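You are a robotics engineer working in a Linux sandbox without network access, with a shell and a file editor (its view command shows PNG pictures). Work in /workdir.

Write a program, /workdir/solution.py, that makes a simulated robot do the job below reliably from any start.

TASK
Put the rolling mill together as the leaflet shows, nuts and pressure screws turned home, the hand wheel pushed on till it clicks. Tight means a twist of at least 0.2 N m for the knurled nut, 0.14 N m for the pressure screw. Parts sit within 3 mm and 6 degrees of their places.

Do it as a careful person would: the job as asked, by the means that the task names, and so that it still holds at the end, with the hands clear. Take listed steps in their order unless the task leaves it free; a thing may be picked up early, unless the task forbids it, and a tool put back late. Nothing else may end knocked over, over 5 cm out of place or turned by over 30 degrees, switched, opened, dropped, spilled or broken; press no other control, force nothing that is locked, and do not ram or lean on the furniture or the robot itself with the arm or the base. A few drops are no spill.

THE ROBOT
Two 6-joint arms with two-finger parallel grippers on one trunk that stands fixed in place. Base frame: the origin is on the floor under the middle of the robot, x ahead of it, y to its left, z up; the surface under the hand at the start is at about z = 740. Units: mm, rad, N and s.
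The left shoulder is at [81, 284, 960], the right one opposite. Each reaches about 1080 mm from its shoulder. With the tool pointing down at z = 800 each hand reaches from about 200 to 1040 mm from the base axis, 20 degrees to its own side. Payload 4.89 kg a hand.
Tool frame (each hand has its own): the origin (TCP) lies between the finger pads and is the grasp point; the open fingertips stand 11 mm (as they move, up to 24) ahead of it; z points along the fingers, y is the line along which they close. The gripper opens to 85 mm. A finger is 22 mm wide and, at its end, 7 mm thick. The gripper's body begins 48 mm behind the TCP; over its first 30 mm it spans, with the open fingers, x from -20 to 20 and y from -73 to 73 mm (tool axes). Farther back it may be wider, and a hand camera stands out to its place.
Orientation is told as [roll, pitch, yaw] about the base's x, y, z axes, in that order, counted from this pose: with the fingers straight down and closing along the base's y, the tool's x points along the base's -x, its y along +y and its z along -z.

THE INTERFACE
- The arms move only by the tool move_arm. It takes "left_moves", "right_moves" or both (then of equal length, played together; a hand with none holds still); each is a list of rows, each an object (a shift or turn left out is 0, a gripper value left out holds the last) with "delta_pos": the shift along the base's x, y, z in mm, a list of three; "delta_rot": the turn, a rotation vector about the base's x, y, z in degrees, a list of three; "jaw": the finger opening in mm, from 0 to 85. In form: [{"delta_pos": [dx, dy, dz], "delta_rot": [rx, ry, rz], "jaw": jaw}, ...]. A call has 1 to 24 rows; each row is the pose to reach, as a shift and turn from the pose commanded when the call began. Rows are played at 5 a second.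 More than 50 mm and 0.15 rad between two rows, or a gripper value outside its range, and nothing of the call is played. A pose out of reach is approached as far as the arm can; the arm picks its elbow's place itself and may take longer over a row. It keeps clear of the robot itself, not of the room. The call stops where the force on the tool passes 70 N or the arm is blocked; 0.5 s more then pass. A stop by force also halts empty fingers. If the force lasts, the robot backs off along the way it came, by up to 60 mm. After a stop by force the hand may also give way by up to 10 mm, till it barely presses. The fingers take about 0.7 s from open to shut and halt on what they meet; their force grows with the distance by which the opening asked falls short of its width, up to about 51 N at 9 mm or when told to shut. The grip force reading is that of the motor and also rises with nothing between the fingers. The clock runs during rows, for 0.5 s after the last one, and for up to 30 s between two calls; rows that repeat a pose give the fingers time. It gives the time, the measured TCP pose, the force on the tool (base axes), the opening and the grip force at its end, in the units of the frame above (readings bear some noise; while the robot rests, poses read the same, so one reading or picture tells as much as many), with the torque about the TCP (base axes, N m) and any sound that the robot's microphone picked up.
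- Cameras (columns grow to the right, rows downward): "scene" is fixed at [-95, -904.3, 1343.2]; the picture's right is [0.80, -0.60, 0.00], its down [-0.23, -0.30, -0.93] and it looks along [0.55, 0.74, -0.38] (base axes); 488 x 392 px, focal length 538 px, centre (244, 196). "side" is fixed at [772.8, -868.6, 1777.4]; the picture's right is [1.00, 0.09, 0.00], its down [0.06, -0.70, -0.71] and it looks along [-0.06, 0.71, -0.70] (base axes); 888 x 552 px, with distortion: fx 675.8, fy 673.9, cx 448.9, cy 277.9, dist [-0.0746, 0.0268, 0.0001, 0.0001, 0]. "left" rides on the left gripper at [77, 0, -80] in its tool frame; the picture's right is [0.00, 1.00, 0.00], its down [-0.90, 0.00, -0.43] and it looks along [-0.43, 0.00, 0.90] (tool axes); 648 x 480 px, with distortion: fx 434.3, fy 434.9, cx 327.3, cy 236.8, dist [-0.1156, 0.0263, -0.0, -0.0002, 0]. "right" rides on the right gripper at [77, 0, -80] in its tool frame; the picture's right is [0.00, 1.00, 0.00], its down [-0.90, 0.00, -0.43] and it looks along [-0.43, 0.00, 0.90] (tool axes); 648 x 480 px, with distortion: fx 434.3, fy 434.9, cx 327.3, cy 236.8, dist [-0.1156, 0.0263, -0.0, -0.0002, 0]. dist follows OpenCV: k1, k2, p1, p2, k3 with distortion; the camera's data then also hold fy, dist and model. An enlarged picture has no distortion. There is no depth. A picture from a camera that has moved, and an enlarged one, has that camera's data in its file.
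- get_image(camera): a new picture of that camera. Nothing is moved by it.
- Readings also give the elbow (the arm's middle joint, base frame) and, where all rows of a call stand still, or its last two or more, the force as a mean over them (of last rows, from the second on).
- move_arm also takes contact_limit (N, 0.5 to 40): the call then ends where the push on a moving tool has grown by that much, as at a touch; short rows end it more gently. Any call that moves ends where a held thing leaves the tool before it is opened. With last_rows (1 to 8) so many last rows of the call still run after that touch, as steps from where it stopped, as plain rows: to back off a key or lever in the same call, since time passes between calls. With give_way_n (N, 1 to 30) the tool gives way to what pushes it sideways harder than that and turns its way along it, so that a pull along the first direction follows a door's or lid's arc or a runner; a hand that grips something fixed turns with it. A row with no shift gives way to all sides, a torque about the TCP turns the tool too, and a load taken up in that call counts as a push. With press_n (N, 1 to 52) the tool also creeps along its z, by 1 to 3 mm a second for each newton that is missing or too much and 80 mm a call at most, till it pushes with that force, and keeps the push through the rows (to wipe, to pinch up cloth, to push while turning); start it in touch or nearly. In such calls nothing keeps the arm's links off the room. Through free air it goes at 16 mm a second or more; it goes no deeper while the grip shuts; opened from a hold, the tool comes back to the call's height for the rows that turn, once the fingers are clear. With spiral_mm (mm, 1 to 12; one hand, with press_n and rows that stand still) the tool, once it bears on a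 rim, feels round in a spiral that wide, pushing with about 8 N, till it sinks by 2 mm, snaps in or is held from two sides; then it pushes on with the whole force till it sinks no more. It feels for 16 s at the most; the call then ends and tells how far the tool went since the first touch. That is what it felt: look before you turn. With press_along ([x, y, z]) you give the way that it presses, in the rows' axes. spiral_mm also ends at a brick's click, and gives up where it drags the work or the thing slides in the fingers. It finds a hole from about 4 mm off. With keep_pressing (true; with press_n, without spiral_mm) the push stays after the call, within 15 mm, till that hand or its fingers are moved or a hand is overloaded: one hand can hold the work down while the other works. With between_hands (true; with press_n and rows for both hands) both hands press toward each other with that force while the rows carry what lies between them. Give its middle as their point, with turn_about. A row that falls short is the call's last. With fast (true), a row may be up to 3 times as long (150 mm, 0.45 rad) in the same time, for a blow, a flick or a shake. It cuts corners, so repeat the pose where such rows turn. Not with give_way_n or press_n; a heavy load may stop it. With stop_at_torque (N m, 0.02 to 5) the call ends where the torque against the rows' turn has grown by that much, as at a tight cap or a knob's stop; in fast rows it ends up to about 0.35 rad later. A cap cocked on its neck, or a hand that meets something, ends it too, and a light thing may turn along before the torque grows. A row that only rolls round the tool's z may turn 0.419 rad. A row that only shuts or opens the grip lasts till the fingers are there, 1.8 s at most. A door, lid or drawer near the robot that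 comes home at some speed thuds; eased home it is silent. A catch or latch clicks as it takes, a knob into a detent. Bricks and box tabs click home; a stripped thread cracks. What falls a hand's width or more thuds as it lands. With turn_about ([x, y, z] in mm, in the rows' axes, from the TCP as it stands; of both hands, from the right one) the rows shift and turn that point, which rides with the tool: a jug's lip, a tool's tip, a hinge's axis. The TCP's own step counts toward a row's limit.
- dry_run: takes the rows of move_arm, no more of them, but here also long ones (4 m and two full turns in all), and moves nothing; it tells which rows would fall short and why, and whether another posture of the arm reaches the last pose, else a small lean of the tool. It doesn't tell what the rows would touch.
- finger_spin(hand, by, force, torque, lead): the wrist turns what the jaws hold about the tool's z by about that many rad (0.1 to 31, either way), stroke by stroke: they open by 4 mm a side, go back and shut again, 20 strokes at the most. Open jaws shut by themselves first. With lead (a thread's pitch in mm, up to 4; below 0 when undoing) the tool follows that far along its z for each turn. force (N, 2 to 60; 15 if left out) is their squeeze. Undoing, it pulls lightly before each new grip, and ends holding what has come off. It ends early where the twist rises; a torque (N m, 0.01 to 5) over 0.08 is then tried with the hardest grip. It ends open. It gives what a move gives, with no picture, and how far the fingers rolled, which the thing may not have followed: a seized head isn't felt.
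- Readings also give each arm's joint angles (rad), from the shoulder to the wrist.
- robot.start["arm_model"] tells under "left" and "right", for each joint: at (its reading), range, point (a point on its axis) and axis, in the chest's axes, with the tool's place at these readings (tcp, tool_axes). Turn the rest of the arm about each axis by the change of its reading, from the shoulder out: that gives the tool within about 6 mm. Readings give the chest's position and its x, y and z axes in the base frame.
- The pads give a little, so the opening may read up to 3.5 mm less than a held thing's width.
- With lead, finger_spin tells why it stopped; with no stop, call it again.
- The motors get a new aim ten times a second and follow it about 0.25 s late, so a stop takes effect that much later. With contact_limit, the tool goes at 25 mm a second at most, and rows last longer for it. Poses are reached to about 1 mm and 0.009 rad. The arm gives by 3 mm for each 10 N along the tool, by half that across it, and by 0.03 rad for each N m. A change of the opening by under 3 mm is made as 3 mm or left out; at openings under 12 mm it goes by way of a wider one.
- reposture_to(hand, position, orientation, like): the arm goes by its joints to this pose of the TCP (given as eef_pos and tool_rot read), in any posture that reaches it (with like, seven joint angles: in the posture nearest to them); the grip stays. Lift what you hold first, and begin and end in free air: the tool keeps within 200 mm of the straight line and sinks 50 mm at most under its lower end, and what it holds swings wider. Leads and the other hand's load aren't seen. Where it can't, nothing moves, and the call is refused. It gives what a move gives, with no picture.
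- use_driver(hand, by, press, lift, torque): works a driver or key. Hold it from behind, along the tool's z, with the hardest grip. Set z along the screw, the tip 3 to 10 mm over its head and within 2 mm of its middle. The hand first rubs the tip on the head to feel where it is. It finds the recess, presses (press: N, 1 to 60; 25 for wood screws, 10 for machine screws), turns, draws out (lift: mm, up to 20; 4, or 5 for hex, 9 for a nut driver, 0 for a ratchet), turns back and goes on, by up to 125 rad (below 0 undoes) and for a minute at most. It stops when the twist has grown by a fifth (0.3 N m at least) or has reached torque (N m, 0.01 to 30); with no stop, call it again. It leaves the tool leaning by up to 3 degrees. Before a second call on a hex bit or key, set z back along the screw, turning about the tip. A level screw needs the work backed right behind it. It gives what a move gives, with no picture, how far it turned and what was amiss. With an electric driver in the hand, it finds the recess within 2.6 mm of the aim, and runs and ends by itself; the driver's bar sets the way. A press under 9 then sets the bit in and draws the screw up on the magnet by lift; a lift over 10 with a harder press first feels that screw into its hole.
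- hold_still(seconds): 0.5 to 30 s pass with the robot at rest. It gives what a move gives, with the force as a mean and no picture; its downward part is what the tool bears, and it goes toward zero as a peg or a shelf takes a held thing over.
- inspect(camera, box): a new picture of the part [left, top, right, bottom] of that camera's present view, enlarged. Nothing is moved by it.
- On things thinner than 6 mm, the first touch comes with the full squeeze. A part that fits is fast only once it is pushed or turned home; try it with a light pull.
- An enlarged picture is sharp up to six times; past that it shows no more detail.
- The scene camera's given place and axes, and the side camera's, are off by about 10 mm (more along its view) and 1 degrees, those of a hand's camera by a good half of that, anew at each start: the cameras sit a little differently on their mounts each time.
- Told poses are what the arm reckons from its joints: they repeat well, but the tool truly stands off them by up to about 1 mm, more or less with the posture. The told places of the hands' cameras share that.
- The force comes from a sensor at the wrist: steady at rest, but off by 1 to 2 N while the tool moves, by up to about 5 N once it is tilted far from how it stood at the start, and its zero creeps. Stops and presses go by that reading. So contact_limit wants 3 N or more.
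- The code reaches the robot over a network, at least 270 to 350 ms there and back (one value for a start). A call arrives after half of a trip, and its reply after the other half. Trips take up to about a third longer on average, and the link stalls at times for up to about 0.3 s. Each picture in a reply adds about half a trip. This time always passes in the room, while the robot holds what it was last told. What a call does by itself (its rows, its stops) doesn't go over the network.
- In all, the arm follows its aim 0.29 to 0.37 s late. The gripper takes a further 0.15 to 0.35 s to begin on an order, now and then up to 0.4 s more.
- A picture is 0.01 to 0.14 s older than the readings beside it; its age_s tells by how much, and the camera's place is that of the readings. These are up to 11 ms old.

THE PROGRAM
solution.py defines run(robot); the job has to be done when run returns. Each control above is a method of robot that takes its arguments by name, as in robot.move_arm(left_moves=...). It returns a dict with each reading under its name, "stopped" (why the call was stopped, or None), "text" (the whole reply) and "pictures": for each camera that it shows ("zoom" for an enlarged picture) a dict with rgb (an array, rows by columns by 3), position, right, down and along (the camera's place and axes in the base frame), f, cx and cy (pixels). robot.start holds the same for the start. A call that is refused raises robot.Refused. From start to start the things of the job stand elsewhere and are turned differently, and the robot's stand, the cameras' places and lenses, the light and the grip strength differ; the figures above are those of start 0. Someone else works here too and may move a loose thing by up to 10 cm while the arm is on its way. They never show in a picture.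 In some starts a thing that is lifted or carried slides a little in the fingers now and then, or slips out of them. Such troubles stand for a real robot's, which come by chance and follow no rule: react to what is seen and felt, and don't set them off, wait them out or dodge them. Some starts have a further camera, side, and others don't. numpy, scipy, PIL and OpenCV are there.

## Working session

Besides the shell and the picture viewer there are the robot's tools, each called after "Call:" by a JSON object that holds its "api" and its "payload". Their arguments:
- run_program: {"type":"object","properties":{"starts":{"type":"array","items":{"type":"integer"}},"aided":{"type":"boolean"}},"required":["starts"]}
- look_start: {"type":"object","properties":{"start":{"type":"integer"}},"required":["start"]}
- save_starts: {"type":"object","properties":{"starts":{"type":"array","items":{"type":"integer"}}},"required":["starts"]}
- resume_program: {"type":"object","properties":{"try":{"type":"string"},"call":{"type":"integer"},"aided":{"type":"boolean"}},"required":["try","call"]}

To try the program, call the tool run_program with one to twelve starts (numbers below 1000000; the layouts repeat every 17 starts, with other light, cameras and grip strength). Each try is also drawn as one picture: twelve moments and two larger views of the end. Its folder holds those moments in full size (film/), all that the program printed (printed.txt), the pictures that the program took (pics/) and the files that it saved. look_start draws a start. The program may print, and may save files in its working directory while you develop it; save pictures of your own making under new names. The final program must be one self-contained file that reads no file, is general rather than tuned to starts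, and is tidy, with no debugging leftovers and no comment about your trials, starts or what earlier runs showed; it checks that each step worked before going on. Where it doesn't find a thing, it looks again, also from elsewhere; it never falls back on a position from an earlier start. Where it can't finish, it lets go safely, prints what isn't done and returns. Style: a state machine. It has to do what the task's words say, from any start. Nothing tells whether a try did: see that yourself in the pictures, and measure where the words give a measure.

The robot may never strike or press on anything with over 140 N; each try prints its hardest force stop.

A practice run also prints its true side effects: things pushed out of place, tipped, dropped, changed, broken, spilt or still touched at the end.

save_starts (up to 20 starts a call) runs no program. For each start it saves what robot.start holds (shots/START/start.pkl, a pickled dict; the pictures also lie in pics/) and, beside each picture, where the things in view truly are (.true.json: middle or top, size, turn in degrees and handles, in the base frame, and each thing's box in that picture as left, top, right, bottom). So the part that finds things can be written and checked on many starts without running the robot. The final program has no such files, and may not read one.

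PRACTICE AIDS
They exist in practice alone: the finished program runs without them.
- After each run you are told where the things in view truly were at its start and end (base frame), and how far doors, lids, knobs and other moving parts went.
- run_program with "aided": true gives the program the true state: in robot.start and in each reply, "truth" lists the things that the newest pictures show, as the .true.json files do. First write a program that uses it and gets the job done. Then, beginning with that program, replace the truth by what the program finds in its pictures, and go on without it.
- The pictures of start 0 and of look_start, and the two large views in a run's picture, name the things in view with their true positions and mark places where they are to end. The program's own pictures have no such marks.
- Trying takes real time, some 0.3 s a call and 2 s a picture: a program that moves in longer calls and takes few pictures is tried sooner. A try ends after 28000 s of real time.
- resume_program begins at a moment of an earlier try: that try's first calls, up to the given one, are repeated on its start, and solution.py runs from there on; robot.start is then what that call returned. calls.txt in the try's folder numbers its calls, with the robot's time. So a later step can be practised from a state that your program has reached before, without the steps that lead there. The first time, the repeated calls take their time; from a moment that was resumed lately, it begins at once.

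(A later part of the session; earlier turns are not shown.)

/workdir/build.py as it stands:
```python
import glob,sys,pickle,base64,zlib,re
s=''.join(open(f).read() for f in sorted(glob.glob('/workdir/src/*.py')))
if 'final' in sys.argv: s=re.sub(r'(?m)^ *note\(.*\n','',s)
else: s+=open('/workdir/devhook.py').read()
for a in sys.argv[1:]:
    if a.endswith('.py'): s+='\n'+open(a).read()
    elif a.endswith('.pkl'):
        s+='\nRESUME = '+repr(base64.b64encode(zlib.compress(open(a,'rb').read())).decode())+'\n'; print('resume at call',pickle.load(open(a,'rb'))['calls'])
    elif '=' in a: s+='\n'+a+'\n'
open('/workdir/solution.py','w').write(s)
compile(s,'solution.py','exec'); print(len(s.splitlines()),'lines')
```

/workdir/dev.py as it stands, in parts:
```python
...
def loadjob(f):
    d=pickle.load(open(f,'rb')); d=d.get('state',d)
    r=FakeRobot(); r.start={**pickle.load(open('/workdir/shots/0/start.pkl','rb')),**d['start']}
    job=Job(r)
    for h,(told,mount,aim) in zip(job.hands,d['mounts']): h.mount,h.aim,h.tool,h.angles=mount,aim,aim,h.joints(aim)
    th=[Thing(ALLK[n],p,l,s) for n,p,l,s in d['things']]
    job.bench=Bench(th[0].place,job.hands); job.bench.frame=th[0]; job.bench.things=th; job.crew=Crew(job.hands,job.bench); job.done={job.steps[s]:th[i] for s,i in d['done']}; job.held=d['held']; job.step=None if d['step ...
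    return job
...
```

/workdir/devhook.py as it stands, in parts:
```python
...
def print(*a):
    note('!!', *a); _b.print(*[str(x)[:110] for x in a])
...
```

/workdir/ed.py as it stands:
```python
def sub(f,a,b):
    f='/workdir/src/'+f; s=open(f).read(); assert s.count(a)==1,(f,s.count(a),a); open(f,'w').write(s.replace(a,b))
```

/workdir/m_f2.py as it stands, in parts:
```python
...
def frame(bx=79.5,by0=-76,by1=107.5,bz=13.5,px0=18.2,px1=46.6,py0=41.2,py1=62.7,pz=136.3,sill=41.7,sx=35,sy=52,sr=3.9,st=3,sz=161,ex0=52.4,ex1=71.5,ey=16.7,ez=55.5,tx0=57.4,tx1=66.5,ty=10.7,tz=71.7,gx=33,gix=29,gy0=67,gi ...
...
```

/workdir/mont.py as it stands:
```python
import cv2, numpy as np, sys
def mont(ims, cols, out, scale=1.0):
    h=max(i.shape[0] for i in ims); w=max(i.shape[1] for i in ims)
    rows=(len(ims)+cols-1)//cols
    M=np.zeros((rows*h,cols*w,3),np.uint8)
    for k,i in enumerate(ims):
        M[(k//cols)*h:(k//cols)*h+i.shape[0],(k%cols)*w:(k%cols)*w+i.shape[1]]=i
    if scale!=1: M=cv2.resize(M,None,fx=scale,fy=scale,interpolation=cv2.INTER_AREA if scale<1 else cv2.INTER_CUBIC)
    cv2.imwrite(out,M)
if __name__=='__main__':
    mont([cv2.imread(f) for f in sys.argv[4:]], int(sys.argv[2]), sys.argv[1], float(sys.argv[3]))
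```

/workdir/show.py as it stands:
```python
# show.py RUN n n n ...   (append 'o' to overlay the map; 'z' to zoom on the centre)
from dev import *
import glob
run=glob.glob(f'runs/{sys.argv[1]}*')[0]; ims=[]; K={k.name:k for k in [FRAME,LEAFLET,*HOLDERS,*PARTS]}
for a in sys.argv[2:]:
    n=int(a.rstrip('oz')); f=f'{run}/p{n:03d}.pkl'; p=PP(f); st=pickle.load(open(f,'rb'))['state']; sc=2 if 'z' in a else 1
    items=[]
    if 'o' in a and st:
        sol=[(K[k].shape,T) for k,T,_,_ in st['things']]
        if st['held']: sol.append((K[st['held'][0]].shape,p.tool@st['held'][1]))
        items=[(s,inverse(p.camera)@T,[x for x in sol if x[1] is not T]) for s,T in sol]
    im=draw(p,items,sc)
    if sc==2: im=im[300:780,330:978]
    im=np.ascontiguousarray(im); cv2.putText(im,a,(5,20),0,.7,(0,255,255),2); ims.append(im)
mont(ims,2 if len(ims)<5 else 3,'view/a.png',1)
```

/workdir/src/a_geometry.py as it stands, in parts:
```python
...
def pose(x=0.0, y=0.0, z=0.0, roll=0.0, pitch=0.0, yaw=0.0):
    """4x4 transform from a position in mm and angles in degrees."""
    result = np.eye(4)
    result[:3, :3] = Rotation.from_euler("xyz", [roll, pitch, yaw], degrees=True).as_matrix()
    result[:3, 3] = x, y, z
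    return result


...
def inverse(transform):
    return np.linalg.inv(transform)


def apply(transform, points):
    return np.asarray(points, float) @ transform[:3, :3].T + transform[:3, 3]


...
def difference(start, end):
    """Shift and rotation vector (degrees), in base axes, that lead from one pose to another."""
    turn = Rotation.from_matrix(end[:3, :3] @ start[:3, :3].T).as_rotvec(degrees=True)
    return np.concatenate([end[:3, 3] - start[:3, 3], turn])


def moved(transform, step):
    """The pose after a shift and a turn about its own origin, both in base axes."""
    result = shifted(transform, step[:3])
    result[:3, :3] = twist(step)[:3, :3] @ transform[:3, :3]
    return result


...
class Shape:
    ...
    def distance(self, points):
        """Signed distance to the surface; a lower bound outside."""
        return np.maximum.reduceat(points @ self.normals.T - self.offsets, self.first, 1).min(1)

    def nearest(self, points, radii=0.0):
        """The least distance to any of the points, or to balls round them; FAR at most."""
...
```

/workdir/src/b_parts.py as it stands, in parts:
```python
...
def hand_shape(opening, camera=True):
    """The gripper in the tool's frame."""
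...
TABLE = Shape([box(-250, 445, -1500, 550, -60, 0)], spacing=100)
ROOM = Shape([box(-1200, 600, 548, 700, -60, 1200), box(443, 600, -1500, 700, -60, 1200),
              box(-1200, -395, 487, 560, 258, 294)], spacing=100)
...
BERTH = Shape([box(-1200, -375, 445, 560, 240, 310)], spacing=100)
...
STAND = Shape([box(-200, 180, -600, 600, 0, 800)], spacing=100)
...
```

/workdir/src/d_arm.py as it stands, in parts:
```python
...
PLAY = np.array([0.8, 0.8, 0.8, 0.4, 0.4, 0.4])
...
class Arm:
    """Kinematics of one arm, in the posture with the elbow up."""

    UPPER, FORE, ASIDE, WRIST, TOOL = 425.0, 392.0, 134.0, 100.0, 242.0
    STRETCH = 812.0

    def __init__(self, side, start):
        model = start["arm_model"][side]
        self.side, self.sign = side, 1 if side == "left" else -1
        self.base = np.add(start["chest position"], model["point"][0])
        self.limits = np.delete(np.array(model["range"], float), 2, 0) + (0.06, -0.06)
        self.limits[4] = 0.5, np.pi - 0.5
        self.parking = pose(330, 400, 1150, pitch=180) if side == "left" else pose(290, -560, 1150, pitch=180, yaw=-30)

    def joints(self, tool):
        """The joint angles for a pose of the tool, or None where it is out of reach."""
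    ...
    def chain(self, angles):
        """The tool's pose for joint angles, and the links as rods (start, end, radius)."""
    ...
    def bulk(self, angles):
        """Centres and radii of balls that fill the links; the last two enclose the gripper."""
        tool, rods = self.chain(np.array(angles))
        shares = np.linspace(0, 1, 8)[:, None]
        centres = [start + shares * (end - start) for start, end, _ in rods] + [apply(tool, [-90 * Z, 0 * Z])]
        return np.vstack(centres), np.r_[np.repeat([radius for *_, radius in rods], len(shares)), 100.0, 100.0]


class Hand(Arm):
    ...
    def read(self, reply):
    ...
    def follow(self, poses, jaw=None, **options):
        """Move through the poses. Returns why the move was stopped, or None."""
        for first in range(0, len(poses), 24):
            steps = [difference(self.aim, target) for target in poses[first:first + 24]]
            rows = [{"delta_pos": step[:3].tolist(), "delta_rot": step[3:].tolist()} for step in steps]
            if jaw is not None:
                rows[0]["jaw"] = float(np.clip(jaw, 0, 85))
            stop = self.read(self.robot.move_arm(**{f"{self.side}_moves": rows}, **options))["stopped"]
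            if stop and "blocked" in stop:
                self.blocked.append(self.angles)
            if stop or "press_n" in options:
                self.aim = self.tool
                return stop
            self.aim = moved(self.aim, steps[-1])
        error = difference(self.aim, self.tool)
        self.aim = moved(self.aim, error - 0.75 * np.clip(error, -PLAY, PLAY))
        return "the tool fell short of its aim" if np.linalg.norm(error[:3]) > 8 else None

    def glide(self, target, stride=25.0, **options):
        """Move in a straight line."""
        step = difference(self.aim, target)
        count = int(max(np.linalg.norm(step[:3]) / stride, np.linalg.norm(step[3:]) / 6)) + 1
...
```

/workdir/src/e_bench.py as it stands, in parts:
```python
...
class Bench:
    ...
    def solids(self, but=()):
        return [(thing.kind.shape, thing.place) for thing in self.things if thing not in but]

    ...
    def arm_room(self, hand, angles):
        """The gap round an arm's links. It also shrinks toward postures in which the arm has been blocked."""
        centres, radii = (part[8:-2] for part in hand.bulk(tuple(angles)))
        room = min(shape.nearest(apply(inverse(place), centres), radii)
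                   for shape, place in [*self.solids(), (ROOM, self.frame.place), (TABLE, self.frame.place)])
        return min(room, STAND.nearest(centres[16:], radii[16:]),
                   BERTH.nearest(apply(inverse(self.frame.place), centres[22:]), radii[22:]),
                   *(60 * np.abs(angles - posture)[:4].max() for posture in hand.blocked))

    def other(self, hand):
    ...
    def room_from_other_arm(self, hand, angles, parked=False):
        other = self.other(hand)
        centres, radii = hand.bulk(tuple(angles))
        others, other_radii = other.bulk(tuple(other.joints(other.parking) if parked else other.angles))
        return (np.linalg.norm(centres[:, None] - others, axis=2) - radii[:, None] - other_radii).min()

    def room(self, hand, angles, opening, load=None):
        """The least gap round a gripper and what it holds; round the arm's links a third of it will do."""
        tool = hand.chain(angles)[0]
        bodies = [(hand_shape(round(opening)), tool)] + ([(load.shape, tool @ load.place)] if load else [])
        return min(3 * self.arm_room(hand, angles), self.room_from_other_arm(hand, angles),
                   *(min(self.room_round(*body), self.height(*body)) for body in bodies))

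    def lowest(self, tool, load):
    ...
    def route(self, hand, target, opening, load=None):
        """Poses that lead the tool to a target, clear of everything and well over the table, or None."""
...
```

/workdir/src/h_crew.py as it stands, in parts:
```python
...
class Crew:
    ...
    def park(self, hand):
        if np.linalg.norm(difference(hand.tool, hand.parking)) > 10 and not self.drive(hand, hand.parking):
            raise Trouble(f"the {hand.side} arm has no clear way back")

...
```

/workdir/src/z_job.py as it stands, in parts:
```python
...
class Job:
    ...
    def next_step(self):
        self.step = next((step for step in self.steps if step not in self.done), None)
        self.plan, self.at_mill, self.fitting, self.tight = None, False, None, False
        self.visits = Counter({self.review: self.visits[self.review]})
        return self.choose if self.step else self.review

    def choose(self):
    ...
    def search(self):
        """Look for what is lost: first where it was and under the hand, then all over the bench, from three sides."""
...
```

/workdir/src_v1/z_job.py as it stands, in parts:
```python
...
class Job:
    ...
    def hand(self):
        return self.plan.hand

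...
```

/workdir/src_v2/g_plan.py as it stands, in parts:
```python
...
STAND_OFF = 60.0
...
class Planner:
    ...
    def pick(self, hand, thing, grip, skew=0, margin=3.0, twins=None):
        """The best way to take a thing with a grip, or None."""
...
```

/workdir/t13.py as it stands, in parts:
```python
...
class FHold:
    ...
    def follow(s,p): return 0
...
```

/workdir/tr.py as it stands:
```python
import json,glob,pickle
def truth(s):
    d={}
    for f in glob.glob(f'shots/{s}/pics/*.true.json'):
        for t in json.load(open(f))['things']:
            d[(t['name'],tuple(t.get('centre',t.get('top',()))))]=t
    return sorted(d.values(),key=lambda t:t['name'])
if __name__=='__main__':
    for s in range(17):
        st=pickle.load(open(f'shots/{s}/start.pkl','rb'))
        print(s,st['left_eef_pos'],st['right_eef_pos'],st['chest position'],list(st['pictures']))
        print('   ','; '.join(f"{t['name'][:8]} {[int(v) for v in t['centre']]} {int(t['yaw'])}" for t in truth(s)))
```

View /workdir/view/a.png

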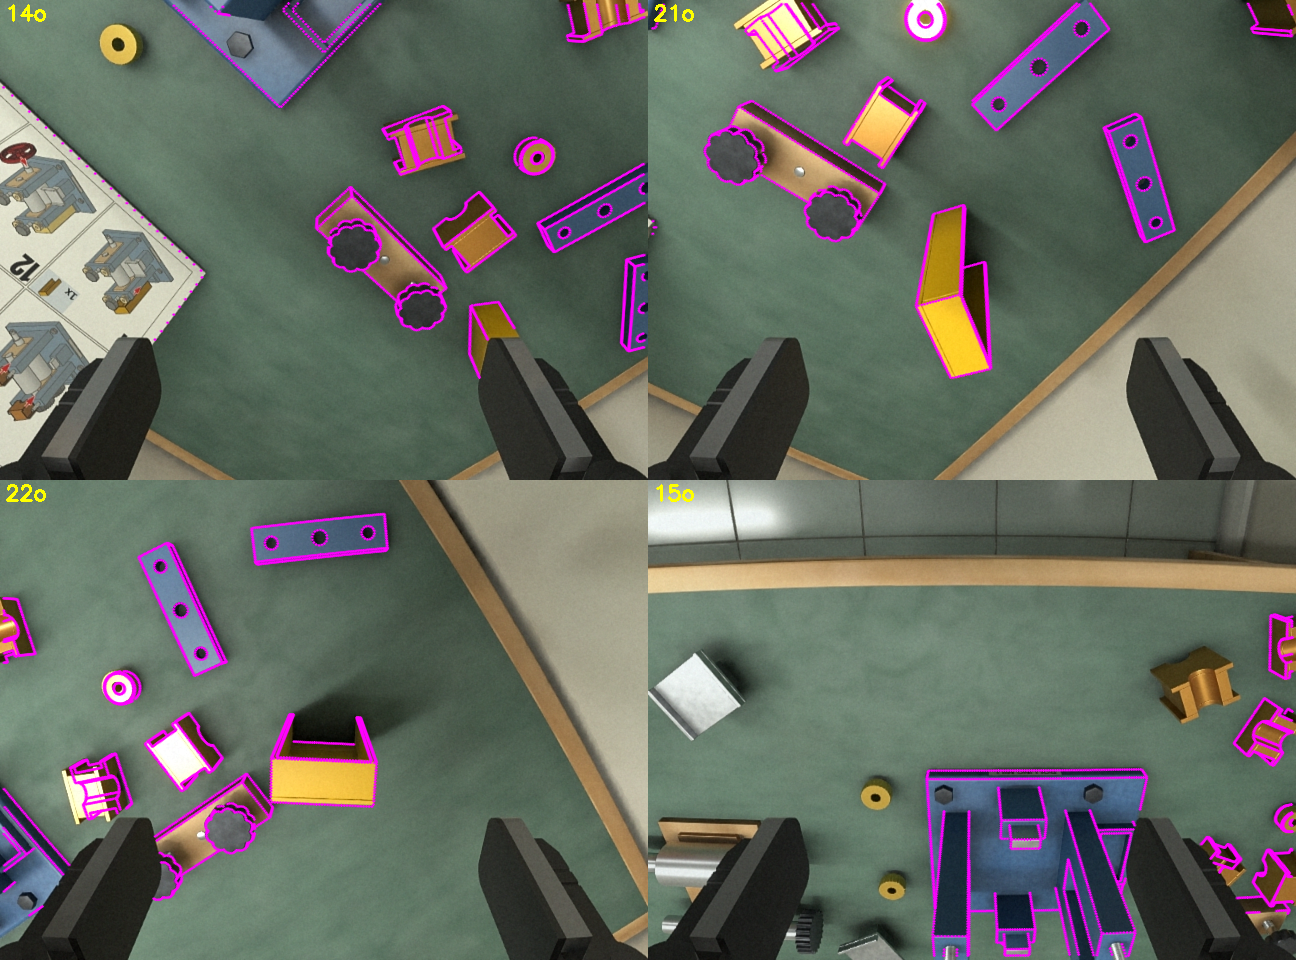

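```bash
cd /workdir && cat > stats.py <<'E'
import glob,sys,re,collections,numpy as np
S=collections.defaultdict(lambda:collections.defaultdict(list))
for pat in sys.argv[1:]:
  for f in glob.glob(f'runs/{pat}*/log.txt'):
    name=None; L=open(f).read().splitlines()
    for i,l in enumerate(L):
        m=re.match(r'== \w+ step \d+ (.*) cpu',l)
        if m: name=m[1]
        w=l.split()
        if w and w[0] in('seen','held','hold','seat'): S[name][w[0]].append(float(w[1]))
        if w and w[0]=='seat' and w[2]!='None' and abs(float(w[2]))<5: S[name]['short'].append(float(w[2]))
for n,d in S.items():
    print(f'{n:15}',' '.join(f'{k} {len(v)}:{min(v):.2f}/{np.percentile(v,10):.2f}/{np.median(v):.2f}'+(f'/{max(v):.2f}' if k=='short' else '') for k,v in d.items()))
E
python3 stats.py 021 026
cat > x_dry.py <<'E'
def EXTRA(job):
    job.next_step(); job.choose(); hand, thing, grip, pick, goal = job.plan
    job.crew.park(job.hands[1])
    path = job.bench.route(hand, pick.tool @ pose(z=-STAND_OFF), 85) + [pick.tool]
    steps = [difference(hand.aim, t) for t in path]
    r = job.robot.dry_run(left_moves=[{"delta_pos": s[:3].tolist(), "delta_rot": s[3:].tolist()} for s in steps])
    _b.print(r['text'][:900], list(r))
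    for t in path[-7:]: _b.print(t[:3, 3], hand.joints(t))
    stop = hand.follow(path[:-1]); _b.print(stop, hand.angles, hand.tool[:3, 3])
E
python3 build.py x_dry.py runs/026_start8/state04_129.pkl
```

```text
saddle bearing  seen 41:0.72/0.75/0.78 held 38:0.44/0.73/0.78 hold 82:0.50/0.77/0.80 seat 32:0.69/0.73/0.76 short 32:-0.37/-0.16/0.14/0.80
long roller     seen 16:0.48/0.53/0.58 held 16:0.57/0.60/0.62 hold 44:0.67/0.71/0.78 seat 21:0.58/0.62/0.66 short 21:-1.76/0.16/1.14/2.52
double bearing  seen 39:0.68/0.73/0.81 held 39:0.73/0.77/0.80 hold 80:0.70/0.76/0.79 seat 31:0.65/0.69/0.74 short 31:0.09/0.28/0.59/0.96
short roller    seen 16:0.24/0.38/0.56 held 14:0.47/0.60/0.66 hold 35:0.60/0.68/0.76 seat 14:0.54/0.58/0.61 short 14:-0.10/0.24/0.64/1.89
arch bearing    seen 30:0.72/0.79/0.83 held 30:0.77/0.79/0.84 hold 68:0.77/0.79/0.83 seat 28:0.65/0.73/0.82 short 28:0.01/0.02/0.16/0.59
bridge plate    seen 48:0.84/0.87/0.92 held 38:0.80/0.82/0.84 hold 69:0.76/0.80/0.85 seat 27:0.74/0.75/0.79 short 27:-1.30/-1.15/-0.43/0.92
knurled nut     seen 51:0.60/0.68/0.73 held 51:0.66/0.72/0.77 hold 118:0.67/0.72/0.77 seat 122:0.56/0.63/0.75 short 65:0.51/1.06/1.34/3.22
pressure screw  seen 27:0.00/0.36/0.64 held 24:0.06/0.54/0.61 hold 54:0.58/0.63/0.68 seat 29:0.61/0.65/0.70 short 26:-1.71/-1.66/-1.14/0.80
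feed table      seen 24:0.54/0.70/0.78 held 24:0.72/0.76/0.80 hold 63:0.69/0.73/0.81 seat 23:0.72/0.73/0.80 short 23:-2.11/-0.68/0.72/2.58
gear guard      seen 12:0.61/0.63/0.84 held 12:0.77/0.79/0.90 hold 40:0.18/0.21/0.93 seat 11:0.82/0.84/0.86 short 11:-0.94/-0.68/0.10/0.97
hand wheel      seen 11:0.56/0.57/0.60 held 11:0.62/0.64/0.70 hold 29:0.73/0.74/0.77 seat 24:0.57/0.61/0.64 short 24:-0.72/-0.11/1.12/2.72
                seat 34:0.72/0.75/0.83 short 34:-3.15/-0.98/0.17/2.13
resume at call 129
2270 lines
```

Call:
{"api": "resume_program", "payload": {"try": "026_start8", "call": 129}}

```text
start 8: the program ran to its end; ended at 320 s after 3 calls; force stops 0; side effects: none; picture: runs/027_start8/film.png
truly, at the start (base frame, mm): saddle bearing middle [604.0, 257.0, 750.0], turned -75.0 degrees; saddle bearing middle [681.0, 257.0, 750.0], turned -111.0 degrees; double bearing middle [634.0, 175.0, 760.0], turned 26.0 degrees; double bearing middle [624.0, 482.0, 760.0], turned 75.0 degrees; arch bearing middle [825.0, 241.0, 756.0], turned -118.0 degrees; arch bearing middle [842.0, 322.0, 756.0], turned -91.0 degrees; long roller middle [807.0, -240.0, 768.0], turned 0.0 degrees; short roller middle [893.0, -224.0, 768.0], turned -180.0 degrees; bridge plate middle [756.0, 385.0, 746.0], turned -102.0 degrees; bridge plate middle [774.0, 498.0, 746.0], turned -29.0 degrees; feed table middle [933.0, -92.0, 756.0], turned -152.0 degrees; feed table middle [640.0, -192.0, 756.0], turned 122.0 degrees; gear guard middle [894.0, 418.0, 799.0], turned 143.0 degrees; knurled nut middle [772.0, 310.0, 747.0], turned 145.0 degrees; knurled nut middle [847.0, -66.0, 747.0], turned -109.0 degrees; knurled nut middle [922.0, 53.0, 747.0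], turned 25.0 degrees
truly, at the end (base frame, mm): saddle bearing middle [800.0, -2.0, 792.0], turned -90.0 degrees; saddle bearing middle [800.0, 102.0, 792.0], turned -90.0 degrees; double bearing middle [800.0, 102.0, 822.0], turned 90.0 degrees; double bearing middle [624.0, 482.0, 760.0], turned 75.0 degrees; arch bearing middle [825.0, 241.0, 756.0], turned -118.0 degrees; arch bearing middle [842.0, 322.0, 756.0], turned -91.0 degrees; long roller middle [800.0, 46.0, 802.0], turned -1.0 degrees; short roller middle [893.0, -224.0, 768.0], turned -180.0 degrees; bridge plate middle [756.0, 385.0, 746.0], turned -102.0 degrees; bridge plate middle [774.0, 498.0, 746.0], turned -29.0 degrees; feed table middle [933.0, -92.0, 756.0], turned -152.0 degrees; feed table middle [640.0, -192.0, 756.0], turned 122.0 degrees; gear guard middle [894.0, 418.0, 799.0], turned 143.0 degrees; knurled nut middle [772.0, 310.0, 747.0], turned 145.0 degrees; knurled nut middle [847.0, -66.0, 747.0], turned -109.0 degrees; knurled nut middle [922.0, 53.0, 747.0], turned 25.0 degrees
left hand would fall short: row 12, 13, 14, 15, 16 (row 12: the arm would meet the robot's body; short by 13.0 mm and 0.052 rad; another posture of the arm reaches the last pose) ['stopped', 'text', 'left hand would fall short', 'pictures']
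[660.57 371.73 881.53] [ 0.15  0.54  1.89  2.6   2.39 -1.68]
[634.8  392.65 890.37] [ 0.15  0.52  1.97  2.68  2.5  -1.74]
[606.69 411.68 902.11] [ 0.15  0.5   2.06  2.76  2.61 -1.8 ]
[609.53 411.25 867.39] [ 0.15  0.59  2.06  2.84  2.61 -1.8 ]
[609.53 411.25 832.55] [ 0.15  0.67  2.05  2.92  2.61 -1.8 ]
[606.69 411.68 797.84] [ 0.15  0.75  2.05  3.    2.61 -1.8 ]
[620.34 461.85 767.89] [ 0.05  0.87  2.03  3.25  2.58 -1.98]
the tool fell short of its aim [ 0.15  0.51  2.03  2.73  2.57 -1.77] [617.09 404.2  898.16]
```

```bash
cd /workdir && cat > x_dry.py <<'E'
def EXTRA(job):
    h = job.hands[0]; job.crew.park(job.hands[1])
    for nod in (1.2, 1.57, 2.2, 2.76, 3.3, 4.0):
        base = np.array([0.15, 0.3, nod > 3.5 and 2.2 or 1.8, nod, np.pi / 2, 0.0])
        base[1] = 0.5 if nod < 2 else 0.3
        if nod < 2: base[2] = 1.2
        out = []
        for sign in (1, -1):
          for roll in np.arange(-3, 3.1, 0.75):
            qs = [base + (0, 0, 0, 0, 0, roll * k / 3) for k in (0, 1, 2, 3)] + [base + (0, 0, 0, 0, sign * d, roll) for d in 0.6 + 0.03 * np.arange(20)]
            steps = [difference(h.aim, h.chain(q)[0]) for q in qs]
            try: r = job.robot.dry_run(left_moves=[{"delta_pos": s[:3].tolist(), "delta_rot": s[3:].tolist()} for s in steps])
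            except job.robot.Refused as e: out.append('R'); continue
            m = re.search(r'short: row (\d+).*?: (.{28})', r['text'])
            out.append('ok' if not m else f"{qs[int(m[1]) - 1][4]:.2f}" + ('' if 'body' in r['text'] else '?') + ('!' if int(m[1]) < 5 else ''))
          out.append('|')
        _b.print(nod, *out)
E
python3 build.py x_dry.py runs/026_start8/state04_129.pkl; python3 - <<'E'
from dev import *
j=loadjob('runs/026_start8/state04_129.pkl'); h=j.hands[0]
for q in ([0.15,0.52,1.97,2.68,2.5,-1.74],[0.15,0.51,2.03,2.73,2.57,-1.77],[0.15,0.5,2.06,2.76,2.61,-1.8],[0.05,0.87,2.03,3.25,2.58,-1.98]):
    T,rods=h.chain(np.array(q)); hs=hand_shape(59)
    print([round(hs.distance(apply(inverse(T),a+np.linspace(0,1,30)[:,None]*(b-a))).min()-r) for a,b,r in rods], apply(inverse(T),rods[3][1]), apply(inverse(T),rods[4][0]))
E
```

```text
resume at call 129
2278 lines
[385, 266, 229, 24, 15, 50, -35] [  58.08 -111.37 -140.25] [  71.65 -113.69 -121.83]
[362, 254, 221, 19, 12, 50, -35] [  47.56 -111.62 -135.19] [  59.75 -114.08 -115.84]
[349, 248, 220, 17, 11, 50, -35] [  39.97 -112.01 -132.53] [  51.33 -114.66 -112.7 ]
[386, 238, 180, 23, 20, 50, -35] [  22.26 -118.65 -134.51] [  33.5  -123.53 -115.04]
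```

Call:
{"api": "resume_program", "payload": {"try": "026_start8", "call": 129}}

```text
start 8: the program ran to its end; ended at 354 s after 109 calls; force stops 0; side effects: none; picture: runs/028_start8/film.png
truly, at the start (base frame, mm): saddle bearing middle [604.0, 257.0, 750.0], turned -75.0 degrees; saddle bearing middle [681.0, 257.0, 750.0], turned -111.0 degrees; double bearing middle [634.0, 175.0, 760.0], turned 26.0 degrees; double bearing middle [624.0, 482.0, 760.0], turned 75.0 degrees; arch bearing middle [825.0, 241.0, 756.0], turned -118.0 degrees; arch bearing middle [842.0, 322.0, 756.0], turned -91.0 degrees; long roller middle [807.0, -240.0, 768.0], turned 0.0 degrees; short roller middle [893.0, -224.0, 768.0], turned -180.0 degrees; bridge plate middle [756.0, 385.0, 746.0], turned -102.0 degrees; bridge plate middle [774.0, 498.0, 746.0], turned -29.0 degrees; feed table middle [933.0, -92.0, 756.0], turned -152.0 degrees; feed table middle [640.0, -192.0, 756.0], turned 122.0 degrees; gear guard middle [894.0, 418.0, 799.0], turned 143.0 degrees; knurled nut middle [772.0, 310.0, 747.0], turned 145.0 degrees; knurled nut middle [847.0, -66.0, 747.0], turned -109.0 degrees; knurled nut middle [922.0, 53.0, 747.0], turned 25.0 degrees
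truly, at the end (base frame, mm): saddle bearing middle [800.0, -2.0, 792.0], turned -90.0 degrees; saddle bearing middle [800.0, 102.0, 792.0], turned -90.0 degrees; double bearing middle [800.0, 102.0, 822.0], turned 90.0 degrees; double bearing middle [624.0, 482.0, 760.0], turned 75.0 degrees; arch bearing middle [825.0, 241.0, 756.0], turned -118.0 degrees; arch bearing middle [842.0, 322.0, 756.0], turned -91.0 degrees; long roller middle [800.0, 46.0, 802.0], turned -1.0 degrees; short roller middle [893.0, -224.0, 768.0], turned -180.0 degrees; bridge plate middle [756.0, 385.0, 746.0], turned -102.0 degrees; bridge plate middle [774.0, 498.0, 746.0], turned -29.0 degrees; feed table middle [933.0, -92.0, 756.0], turned -152.0 degrees; feed table middle [640.0, -192.0, 756.0], turned 122.0 degrees; gear guard middle [894.0, 418.0, 799.0], turned 143.0 degrees; knurled nut middle [772.0, 310.0, 747.0], turned 145.0 degrees; knurled nut middle [847.0, -66.0, 747.0], turned -109.0 degrees; knurled nut middle [922.0, 53.0, 747.0], turned 25.0 degrees
1.2 ok 2.65 2.74 ok ok 2.62 2.71 1.57?! 1.57?! | ok ok ok ok ok ok ok 1.57?! 1.57?! |
1.57 ok 2.62 2.71 ok ok 2.59 2.68 1.57?! 1.57?! | ok ok ok ok ok ok ok 1.57?! 1.57?! |
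2.2 ok 2.56 2.68 ok ok 2.56 2.65 1.57?! 1.57?! | ok ok ok ok ok ok ok 1.57?! 1.57?! |
2.76 ok 2.59 2.68 ok ok 2.56 2.62 1.57?! 1.57?! | ok ok ok ok ok ok ok 1.57?! 1.57?! |
3.3 ok 2.62 2.71 ok ok 2.62 2.41? 1.57?! 1.57?! | ok ok ok ok ok ok ok 1.57?! 1.57?! |
4.0 2.71 2.65 ok ok 2.74 2.65 2.26 1.57?! 1.57?! | ok ok ok ok ok ok ok 1.57?! 1.57?! |
```

```bash
cd /workdir && python3 - <<'E'
from dev import *
j=loadjob('runs/026_start8/state04_129.pkl'); h=j.hands[0]
D={1.2:'ok 2.65 2.74 ok ok 2.62 2.71',1.57:'ok 2.62 2.71 ok ok 2.59 2.68',2.2:'ok 2.56 2.68 ok ok 2.56 2.65',2.76:'ok 2.59 2.68 ok ok 2.56 2.62',3.3:'ok 2.62 2.71 ok ok 2.62 2.41',4.0:'2.71 2.65 ok ok 2.74 2.65 2.26'}
hs=hand_shape(85)
for nod,s in D.items():
    base=np.array([0.15,0.3,nod>3.5 and 2.2 or 1.8,nod,np.pi/2,0.0]); base[1]=0.5 if nod<2 else 0.3
    if nod<2: base[2]=1.2
    o=[]
    for roll,v in zip(np.arange(-3,3.1,.75),s.split()):
        q=base.copy(); q[5]=roll; q[4]=2.74 if v=='ok' else float(v); T,rods=h.chain(q)
        g=[round(hs.distance(apply(inverse(T),a+np.linspace(0,1,30)[:,None]*(b-a))).min()-r) for a,b,r in rods]
        o.append(f'{v}:{g[1]},{g[3]},{g[4]}')
    print(nod,*o)
E
```

```text
1.2 ok:371,3,-2 2.65:283,15,14 2.74:334,1,0 ok:301,-25,-29 ok:311,-16,-15 2.62:272,15,15 2.71:293,3,-2
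1.57 ok:379,3,-2 2.62:268,18,17 2.71:380,4,3 ok:267,-25,-29 ok:338,-7,-15 2.59:249,18,18 2.68:380,4,0
2.2 ok:275,3,-2 2.56:286,23,20 2.68:291,8,6 ok:239,-25,-29 ok:263,-7,-15 2.56:261,21,21 2.65:320,5,3
2.76 ok:226,3,-2 2.59:288,21,19 2.68:210,8,6 ok:253,-25,-29 ok:200,-7,-15 2.56:289,21,21 2.62:240,6,4
3.3 ok:253,3,-2 2.62:243,18,17 2.71:226,4,3 ok:212,-27,-29 ok:241,-7,-15 2.62:237,15,15 2.41:288,22,21
4.0 2.71:169,2,-2 2.65:172,13,14 ok:163,-15,0 ok:170,-31,-29 2.74:173,-7,-15 2.65:171,12,12 2.26:237,22,25
```

```bash
cd /workdir && export OMP_NUM_THREADS=1 OPENBLAS_NUM_THREADS=1 && python3 - <<'E'
from ed import sub
sub('e_bench.py','''        centres, radii = (part[8:-2] for part in hand.bulk(tuple(angles)))
        room = min(shape.nearest(apply(inverse(place), centres), radii)
                   for shape, place in [*self.solids(), (ROOM, self.frame.place), (TABLE, self.frame.place)])
        return min(room, STAND.nearest(centres[16:], radii[16:]),
                   BERTH.nearest(apply(inverse(self.frame.place), centres[22:]), radii[22:]),
                   *(60 * np.abs(angles - posture)[:4].max() for posture in hand.blocked))
''','''        centres, radii = hand.bulk(tuple(angles))

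        def gap(shape, place, links, allowance=0):
            return shape.nearest(apply(inverse(place), centres[links]), radii[links] + allowance)

        fixed = [*self.solids(), (ROOM, self.frame.place), (TABLE, self.frame.place)]
        return min(*(gap(shape, place, Arm.MOVING) for shape, place in fixed),
                   gap(STAND, np.eye(4), Arm.FROM_ELBOW), gap(BERTH, self.frame.place, Arm.WRIST_END),
                   gap(hand_shape(85), hand.chain(angles)[0], Arm.FOREARM, 20),
                   *(60 * np.abs(angles - posture)[:4].max() for posture in hand.blocked))
''')
sub('d_arm.py','''    STRETCH = 812.0
''','''    STRETCH = 812.0
    # Stretches of the row of balls that `bulk` gives.
    MOVING, FROM_ELBOW, FOREARM, WRIST_END = slice(8, -2), slice(24, -2), slice(24, 40), slice(30, -2)
''')
sub('d_arm.py','''        error = difference(self.aim, self.tool)
        self.aim = moved(self.aim, error - 0.75 * np.clip(error, -PLAY, PLAY))
        return "the tool fell short of its aim" if np.linalg.norm(error[:3]) > 8 else None
''','''        error = difference(self.aim, self.tool)
        short = np.linalg.norm(error[:3]) > 8
        if short and (angles := self.joints(self.aim)) is not None:
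            self.blocked.append(angles)
        self.aim = moved(self.aim, error - 0.75 * np.clip(error, -PLAY, PLAY))
        return "the tool fell short of its aim" if short else None
''')
E
python3 stats.py 026
(python3 t11.py 8 9 4 0 2 3 5 6 7 > o1.txt 2>&1 &  python3 t11.py 10 11 12 13 14 15 16 1 > o2.txt 2>&1; wait); cat o1.txt o2.txt; grep -n "^hold 0.[123]" runs/026*/log.txt | head -20
```

```text
saddle bearing  seen 24:0.72/0.75/0.78 held 23:0.44/0.75/0.78 hold 51:0.50/0.77/0.80 seat 20:0.73/0.74/0.76 short 20:-0.37/-0.19/0.14/0.80
long roller     seen 10:0.54/0.56/0.59 held 10:0.60/0.60/0.64 hold 29:0.67/0.71/0.76 seat 13:0.59/0.62/0.66 short 13:0.05/0.38/1.14/2.42
double bearing  seen 23:0.70/0.76/0.82 held 23:0.73/0.76/0.80 hold 48:0.70/0.76/0.80 seat 19:0.68/0.69/0.76 short 19:0.09/0.25/0.60/0.96
short roller    seen 9:0.50/0.55/0.58 held 9:0.47/0.57/0.67 hold 22:0.60/0.67/0.74 seat 9:0.60/0.60/0.64 short 9:-0.10/0.13/0.64/1.89
arch bearing    seen 20:0.72/0.79/0.84 held 20:0.77/0.79/0.85 hold 43:0.77/0.79/0.83 seat 18:0.65/0.72/0.81 short 18:0.01/0.02/0.19/0.59
bridge plate    seen 25:0.84/0.86/0.91 held 24:0.80/0.81/0.84 hold 46:0.76/0.77/0.85 seat 18:0.74/0.75/0.79 short 18:-1.30/-1.14/-0.34/0.92
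knurled nut     seen 37:0.60/0.68/0.73 held 37:0.66/0.72/0.77 hold 84:0.67/0.72/0.77 seat 70:0.60/0.67/0.74 short 49:0.51/1.03/1.33/3.22
pressure screw  seen 18:0.58/0.60/0.64 held 18:0.06/0.54/0.61 hold 42:0.58/0.61/0.68 seat 22:0.61/0.64/0.70 short 19:-1.71/-1.57/-1.02/-0.42
feed table      seen 20:0.54/0.69/0.77 held 20:0.72/0.77/0.80 hold 52:0.69/0.73/0.81 seat 19:0.72/0.73/0.80 short 19:-2.11/-0.73/0.72/2.58
gear guard      seen 10:0.61/0.72/0.87 held 10:0.78/0.85/0.92 hold 31:0.20/0.22/0.93 seat 9:0.82/0.84/0.89 short 9:-0.94/-0.73/-0.25/0.97
hand wheel      seen 9:0.56/0.57/0.59 held 9:0.62/0.64/0.70 hold 23:0.73/0.73/0.77 seat 20:0.59/0.62/0.64 short 20:-0.72/-0.13/1.12/2.72
                seat 28:0.72/0.76/0.83 short 28:-3.15/-0.99/0.20/2.13
8 [20 The rolling mill is put together.] 1939 rows 41 s
9 X4:0s X4:4s [20 The rolling mill is put together.] 1922 rows 26 s
4 X3:0s X9:0s [20 The rolling mill is put together.] 1872 rows 19 s
0 X9:0s [20 The rolling mill is put together.] 1685 rows 17 s
2 X13:0s [20 The rolling mill is put together.] 1893 rows 27 s
3 X19:0s [20 The rolling mill is put together.] 1476 rows 18 s
5 X0:0s X19:0s [20 The rolling mill is put together.] 1352 rows 15 s
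6 X19:0s [20 The rolling mill is put together.] 1534 rows 19 s
7 X8:0s [20 The rolling mill is put together.] 1892 rows 28 s
10 X9:0s X19:0s [20 The rolling mill is put together.] 1497 rows 19 s
11 X13:0s [20 The rolling mill is put together.] 1660 rows 28 s
12 X19:0s [20 The rolling mill is put together.] 1484 rows 17 s
13 [20 The rolling mill is put together.] 1663 rows 25 s
14 X19:0s [20 The rolling mill is put together.] 1403 rows 16 s
15 [20 The rolling mill is put together.] 1746 rows 18 s
16 [20 The rolling mill is put together.] 1682 rows 24 s
1 [20 The rolling mill is put together.] 1699 rows 28 s
runs/026_start12/log.txt:815:hold 0.25 [ 37.03  -0.1  -20.84   0.55  17.33   0.34]
runs/026_start12/log.txt:819:hold 0.21 [-30.18   1.33 -19.21  -0.77 -19.76  -1.33]
runs/026_start35/log.txt:853:hold 0.22 [ 38.69  -0.64 -19.68   0.27  17.03  -0.45]
runs/026_start38/log.txt:823:hold 0.2 [ 33.69   0.28 -19.27  -0.15  17.32  -0.04]
runs/026_start38/log.txt:827:hold 0.2 [-11.43  -0.42 -15.03  -0.    -6.66   0.59]
```

```bash
cd /workdir && sed -n 800,828p runs/026_start12/log.txt | cut -c1-160; grep -n -B3 "^held 0.[0-4]" runs/026*/log.txt | cut -c1-200
```

```text
  [p128 left]
held 0.78 [ 0.38  0.33 -0.13  0.    0.    0.05] [-0.    0.01  0.02 -0.    0.01  0.01]
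  #398 t=1904 move l3  -> [654.3 261.3 894.6] F[ 0.1 -0.9 -1.8] w55.9 g52.8 
== carry step 18 gear guard cpu 46
  #399 t=1909 move l18  -> [ 600.4  137.2 1054.1] F[ 0.6 -0.4 -1.9] w55.9 g53.3 
== align step 18 gear guard cpu 47
  [p129 left]
hold 0.93 [-0.1  -0.16 -0.12  0.08  0.    0.04]
error [-0.1  -1.55 -0.51 -0.17 -0.17 -0.05]
  #401 t=1911 move l1 contact=5.0 -> [ 599.8  136.6 1053.8] F[ 0.8  0.1 -1.5] w55.9 g52.6 
  [p130 left]
hold 0.93 [-0.09 -0.16 -0.14  0.07 -0.    0.03]
error [ 0.35 -1.12 -0.19 -0.17 -0.19 -0.06]
  #403 t=1919 move l18 contact=5.0 -> [600.1 135.9 884.1] F[-0.1 -0.5 -0.7] w55.9 g53.2 
  [p131 left]
hold 0.25 [ 37.03  -0.1  -20.84   0.55  17.33   0.34]
error [-0.17  1.68 -0.13  0.03  0.2   0.01]
  #405 t=1921 move l1 contact=5.0 -> [599.5 137.3 883.9] F[-0.3 -0.5 -1. ] w55.9 g53.1 
  [p132 left]
hold 0.21 [-30.18   1.33 -19.21  -0.77 -19.76  -1.33]
error [ 0.27  0.29  0.28  0.02  0.19 -0.03]
== insert step 18 gear guard cpu 47
  #407 t=1924 move l4 contact=7.0 -> [599.8 137.5 868.4] F[ 0.2 -0.2  0.3] w55.9 g52.6 STOP stopped in row 4 (left hand): the force on the tool changed by as mu
short -0.69
== release step 18 gear guard cpu 47
  #408 t=1925 move l1 [64] -> [599.8 137.5 868.4] F[ 0.1 -0.7  0.2] w64.3 g0.1 
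  #409 t=1928 move l8  -> [ 599.5  137.8 1053.4] F[ 0.4 -0.5 -0.6] w64.3 g0.0 
== verify step 18 gear guard cpu 47
  #410 t=1933 move l19 [85] -> [565.1 156.1 936.3] F[ 0.4 -1.1  0.2] w85.2 g0.1 
runs/026_start12/log.txt-679-  #338 t=1606 move l6 contact=5.0 -> [705.1 254.4 804.2] F[ 0.4 -0.3 -0.1] w48.5 g0.1 
runs/026_start12/log.txt-680-  #339 t=1608 move l1 [0] -> [705.  254.4 804.2] F[ 0.4 -0.3  0.1] w34.8 g54.3 
runs/026_start12/log.txt-681-  [p111 left]
runs/026_start12/log.txt:682:held 0.06 [-0.83  0.09 -0.   -0.   -0.    0.25] [-1.61 -0.03 -0.33  0.03 -2.93  0.04]
--
runs/026_start13/log.txt-254-  #143 t=328 move r6 contact=5.0 -> [ 843.3 -179.9  783.1] F[0.4 0.2 0.7] w53.9 g0.0 
runs/026_start13/log.txt-255-  #144 t=329 move r1 [0] -> [ 843.2 -179.9  783.2] F[-0.1  0.5  0.7] w39.7 g51.1 
runs/026_start13/log.txt-256-  [p051 right]
runs/026_start13/log.txt:257:held 0.47 [ 0.72 -0.54  0.01  0.01 -0.01 -2.2 ] [ 0.16 -0.13  0.37 -0.    1.38  0.08]
--
runs/026_start15/log.txt-108-  #68 t=157 move l6 contact=5.0 -> [626.  423.1 769.8] F[ 0.5 -0.1  0.2] w85.3 g0.0 
runs/026_start15/log.txt-109-  #69 t=160 move l1 [0] -> [626.1 423.1 770. ] F[ 0.1 -0.1  0.7] w43.9 g49.4 
runs/026_start15/log.txt-110-  [p028 left]
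runs/026_start15/log.txt:111:held 0.44 [  0.47   3.26  -0.11  -0.03  -0.01 -18.27] [-0.12  0.04  0.35  0.04 -1.76 -0.16]
```

```bash
cd /workdir && python3 show.py 026_start12 130o 131o 111o 112o; sed -n 98,128p runs/026_start15/log.txt | cut -c1-160
```

```text
  #64 t=146 move l14 [85] -> [746.7 112.2 916.3] F[ 0.7  0.3 -0.3] w85.3 g0.1 
  [p026 left]
seat 0.76 0.8
== choose step 1 saddle bearing cpu 21
plan left saddle bearing [614.94 432.2  750.9 ] tilt 15.01 skew 28 w 45 goal [566.83 220.48 760.92]
== approach step 1 saddle bearing cpu 22
  #66 t=153 move l22 [84] -> [638.6 415.2 826.9] F[ 0.2 -0.1  0.2] w85.3 g0.1 
  [p027 left]
seen 0.78 [ 0.23 -1.03 -0.15 -0.    0.   -0.03]
== grasp step 1 saddle bearing cpu 22
  #68 t=157 move l6 contact=5.0 -> [626.  423.1 769.8] F[ 0.5 -0.1  0.2] w85.3 g0.0 
  #69 t=160 move l1 [0] -> [626.1 423.1 770. ] F[ 0.1 -0.1  0.7] w43.9 g49.4 
  [p028 left]
held 0.44 [  0.47   3.26  -0.11  -0.03  -0.01 -18.27] [-0.12  0.04  0.35  0.04 -1.76 -0.16]
  #71 t=162 move l3  -> [625.9 423.  809.7] F[ 0.6 -0.2 -1.5] w43.9 g49.7 
== put_down step 1 saddle bearing cpu 22
  #72 t=166 move l15  -> [581.6 221.1 810.1] F[-0.1 -0.4 -1.3] w43.6 g47.5 
  [p029 left]
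hold 0.5 [1.74 0.33 0.42 0.2  1.18 1.97]
  #74 t=169 move l2 contact=5.0 -> [583.4 222.6 795.3] F[-0.1 -0.5 -1. ] w43.6 g48.3 
  #75 t=171 move l6 contact=5.0 -> [583.2 222.6 771. ] F[ 0.2 -0.1 -1.6] w43.6 g48.2 STOP stopped in row 6 (left hand): the force on the tool changed by as much
  #76 t=173 move l1 [59] -> [583.3 222.5 771.3] F[ 0.4 -0.1  0.1] w59.8 g0.0 
  #77 t=174 move l3  -> [597.1 227.  829.7] F[0.3 0.  0.2] w59.8 g0.1 
== choose step 1 saddle bearing cpu 22
plan left saddle bearing [566.83 220.48 750.92] tilt 30.0 skew 0 w 30 goal [662.36 283.32 763.42]
== approach step 1 saddle bearing cpu 23
  #78 t=180 move l22 [44] -> [565.5 260.4 822. ] F[ 0.2 -0.1  0.3] w44.6 g0.0 
  [p030 left]
seen 0.76 [-2.33  0.62 -0.53 -0.04  0.02  0.07]
== grasp step 1 saddle bearing cpu 23
  #80 t=184 move l7 contact=5.0 -> [563.6 231.4 769.4] F[0.3 0.3 0.1] w44.6 g0.1 
```

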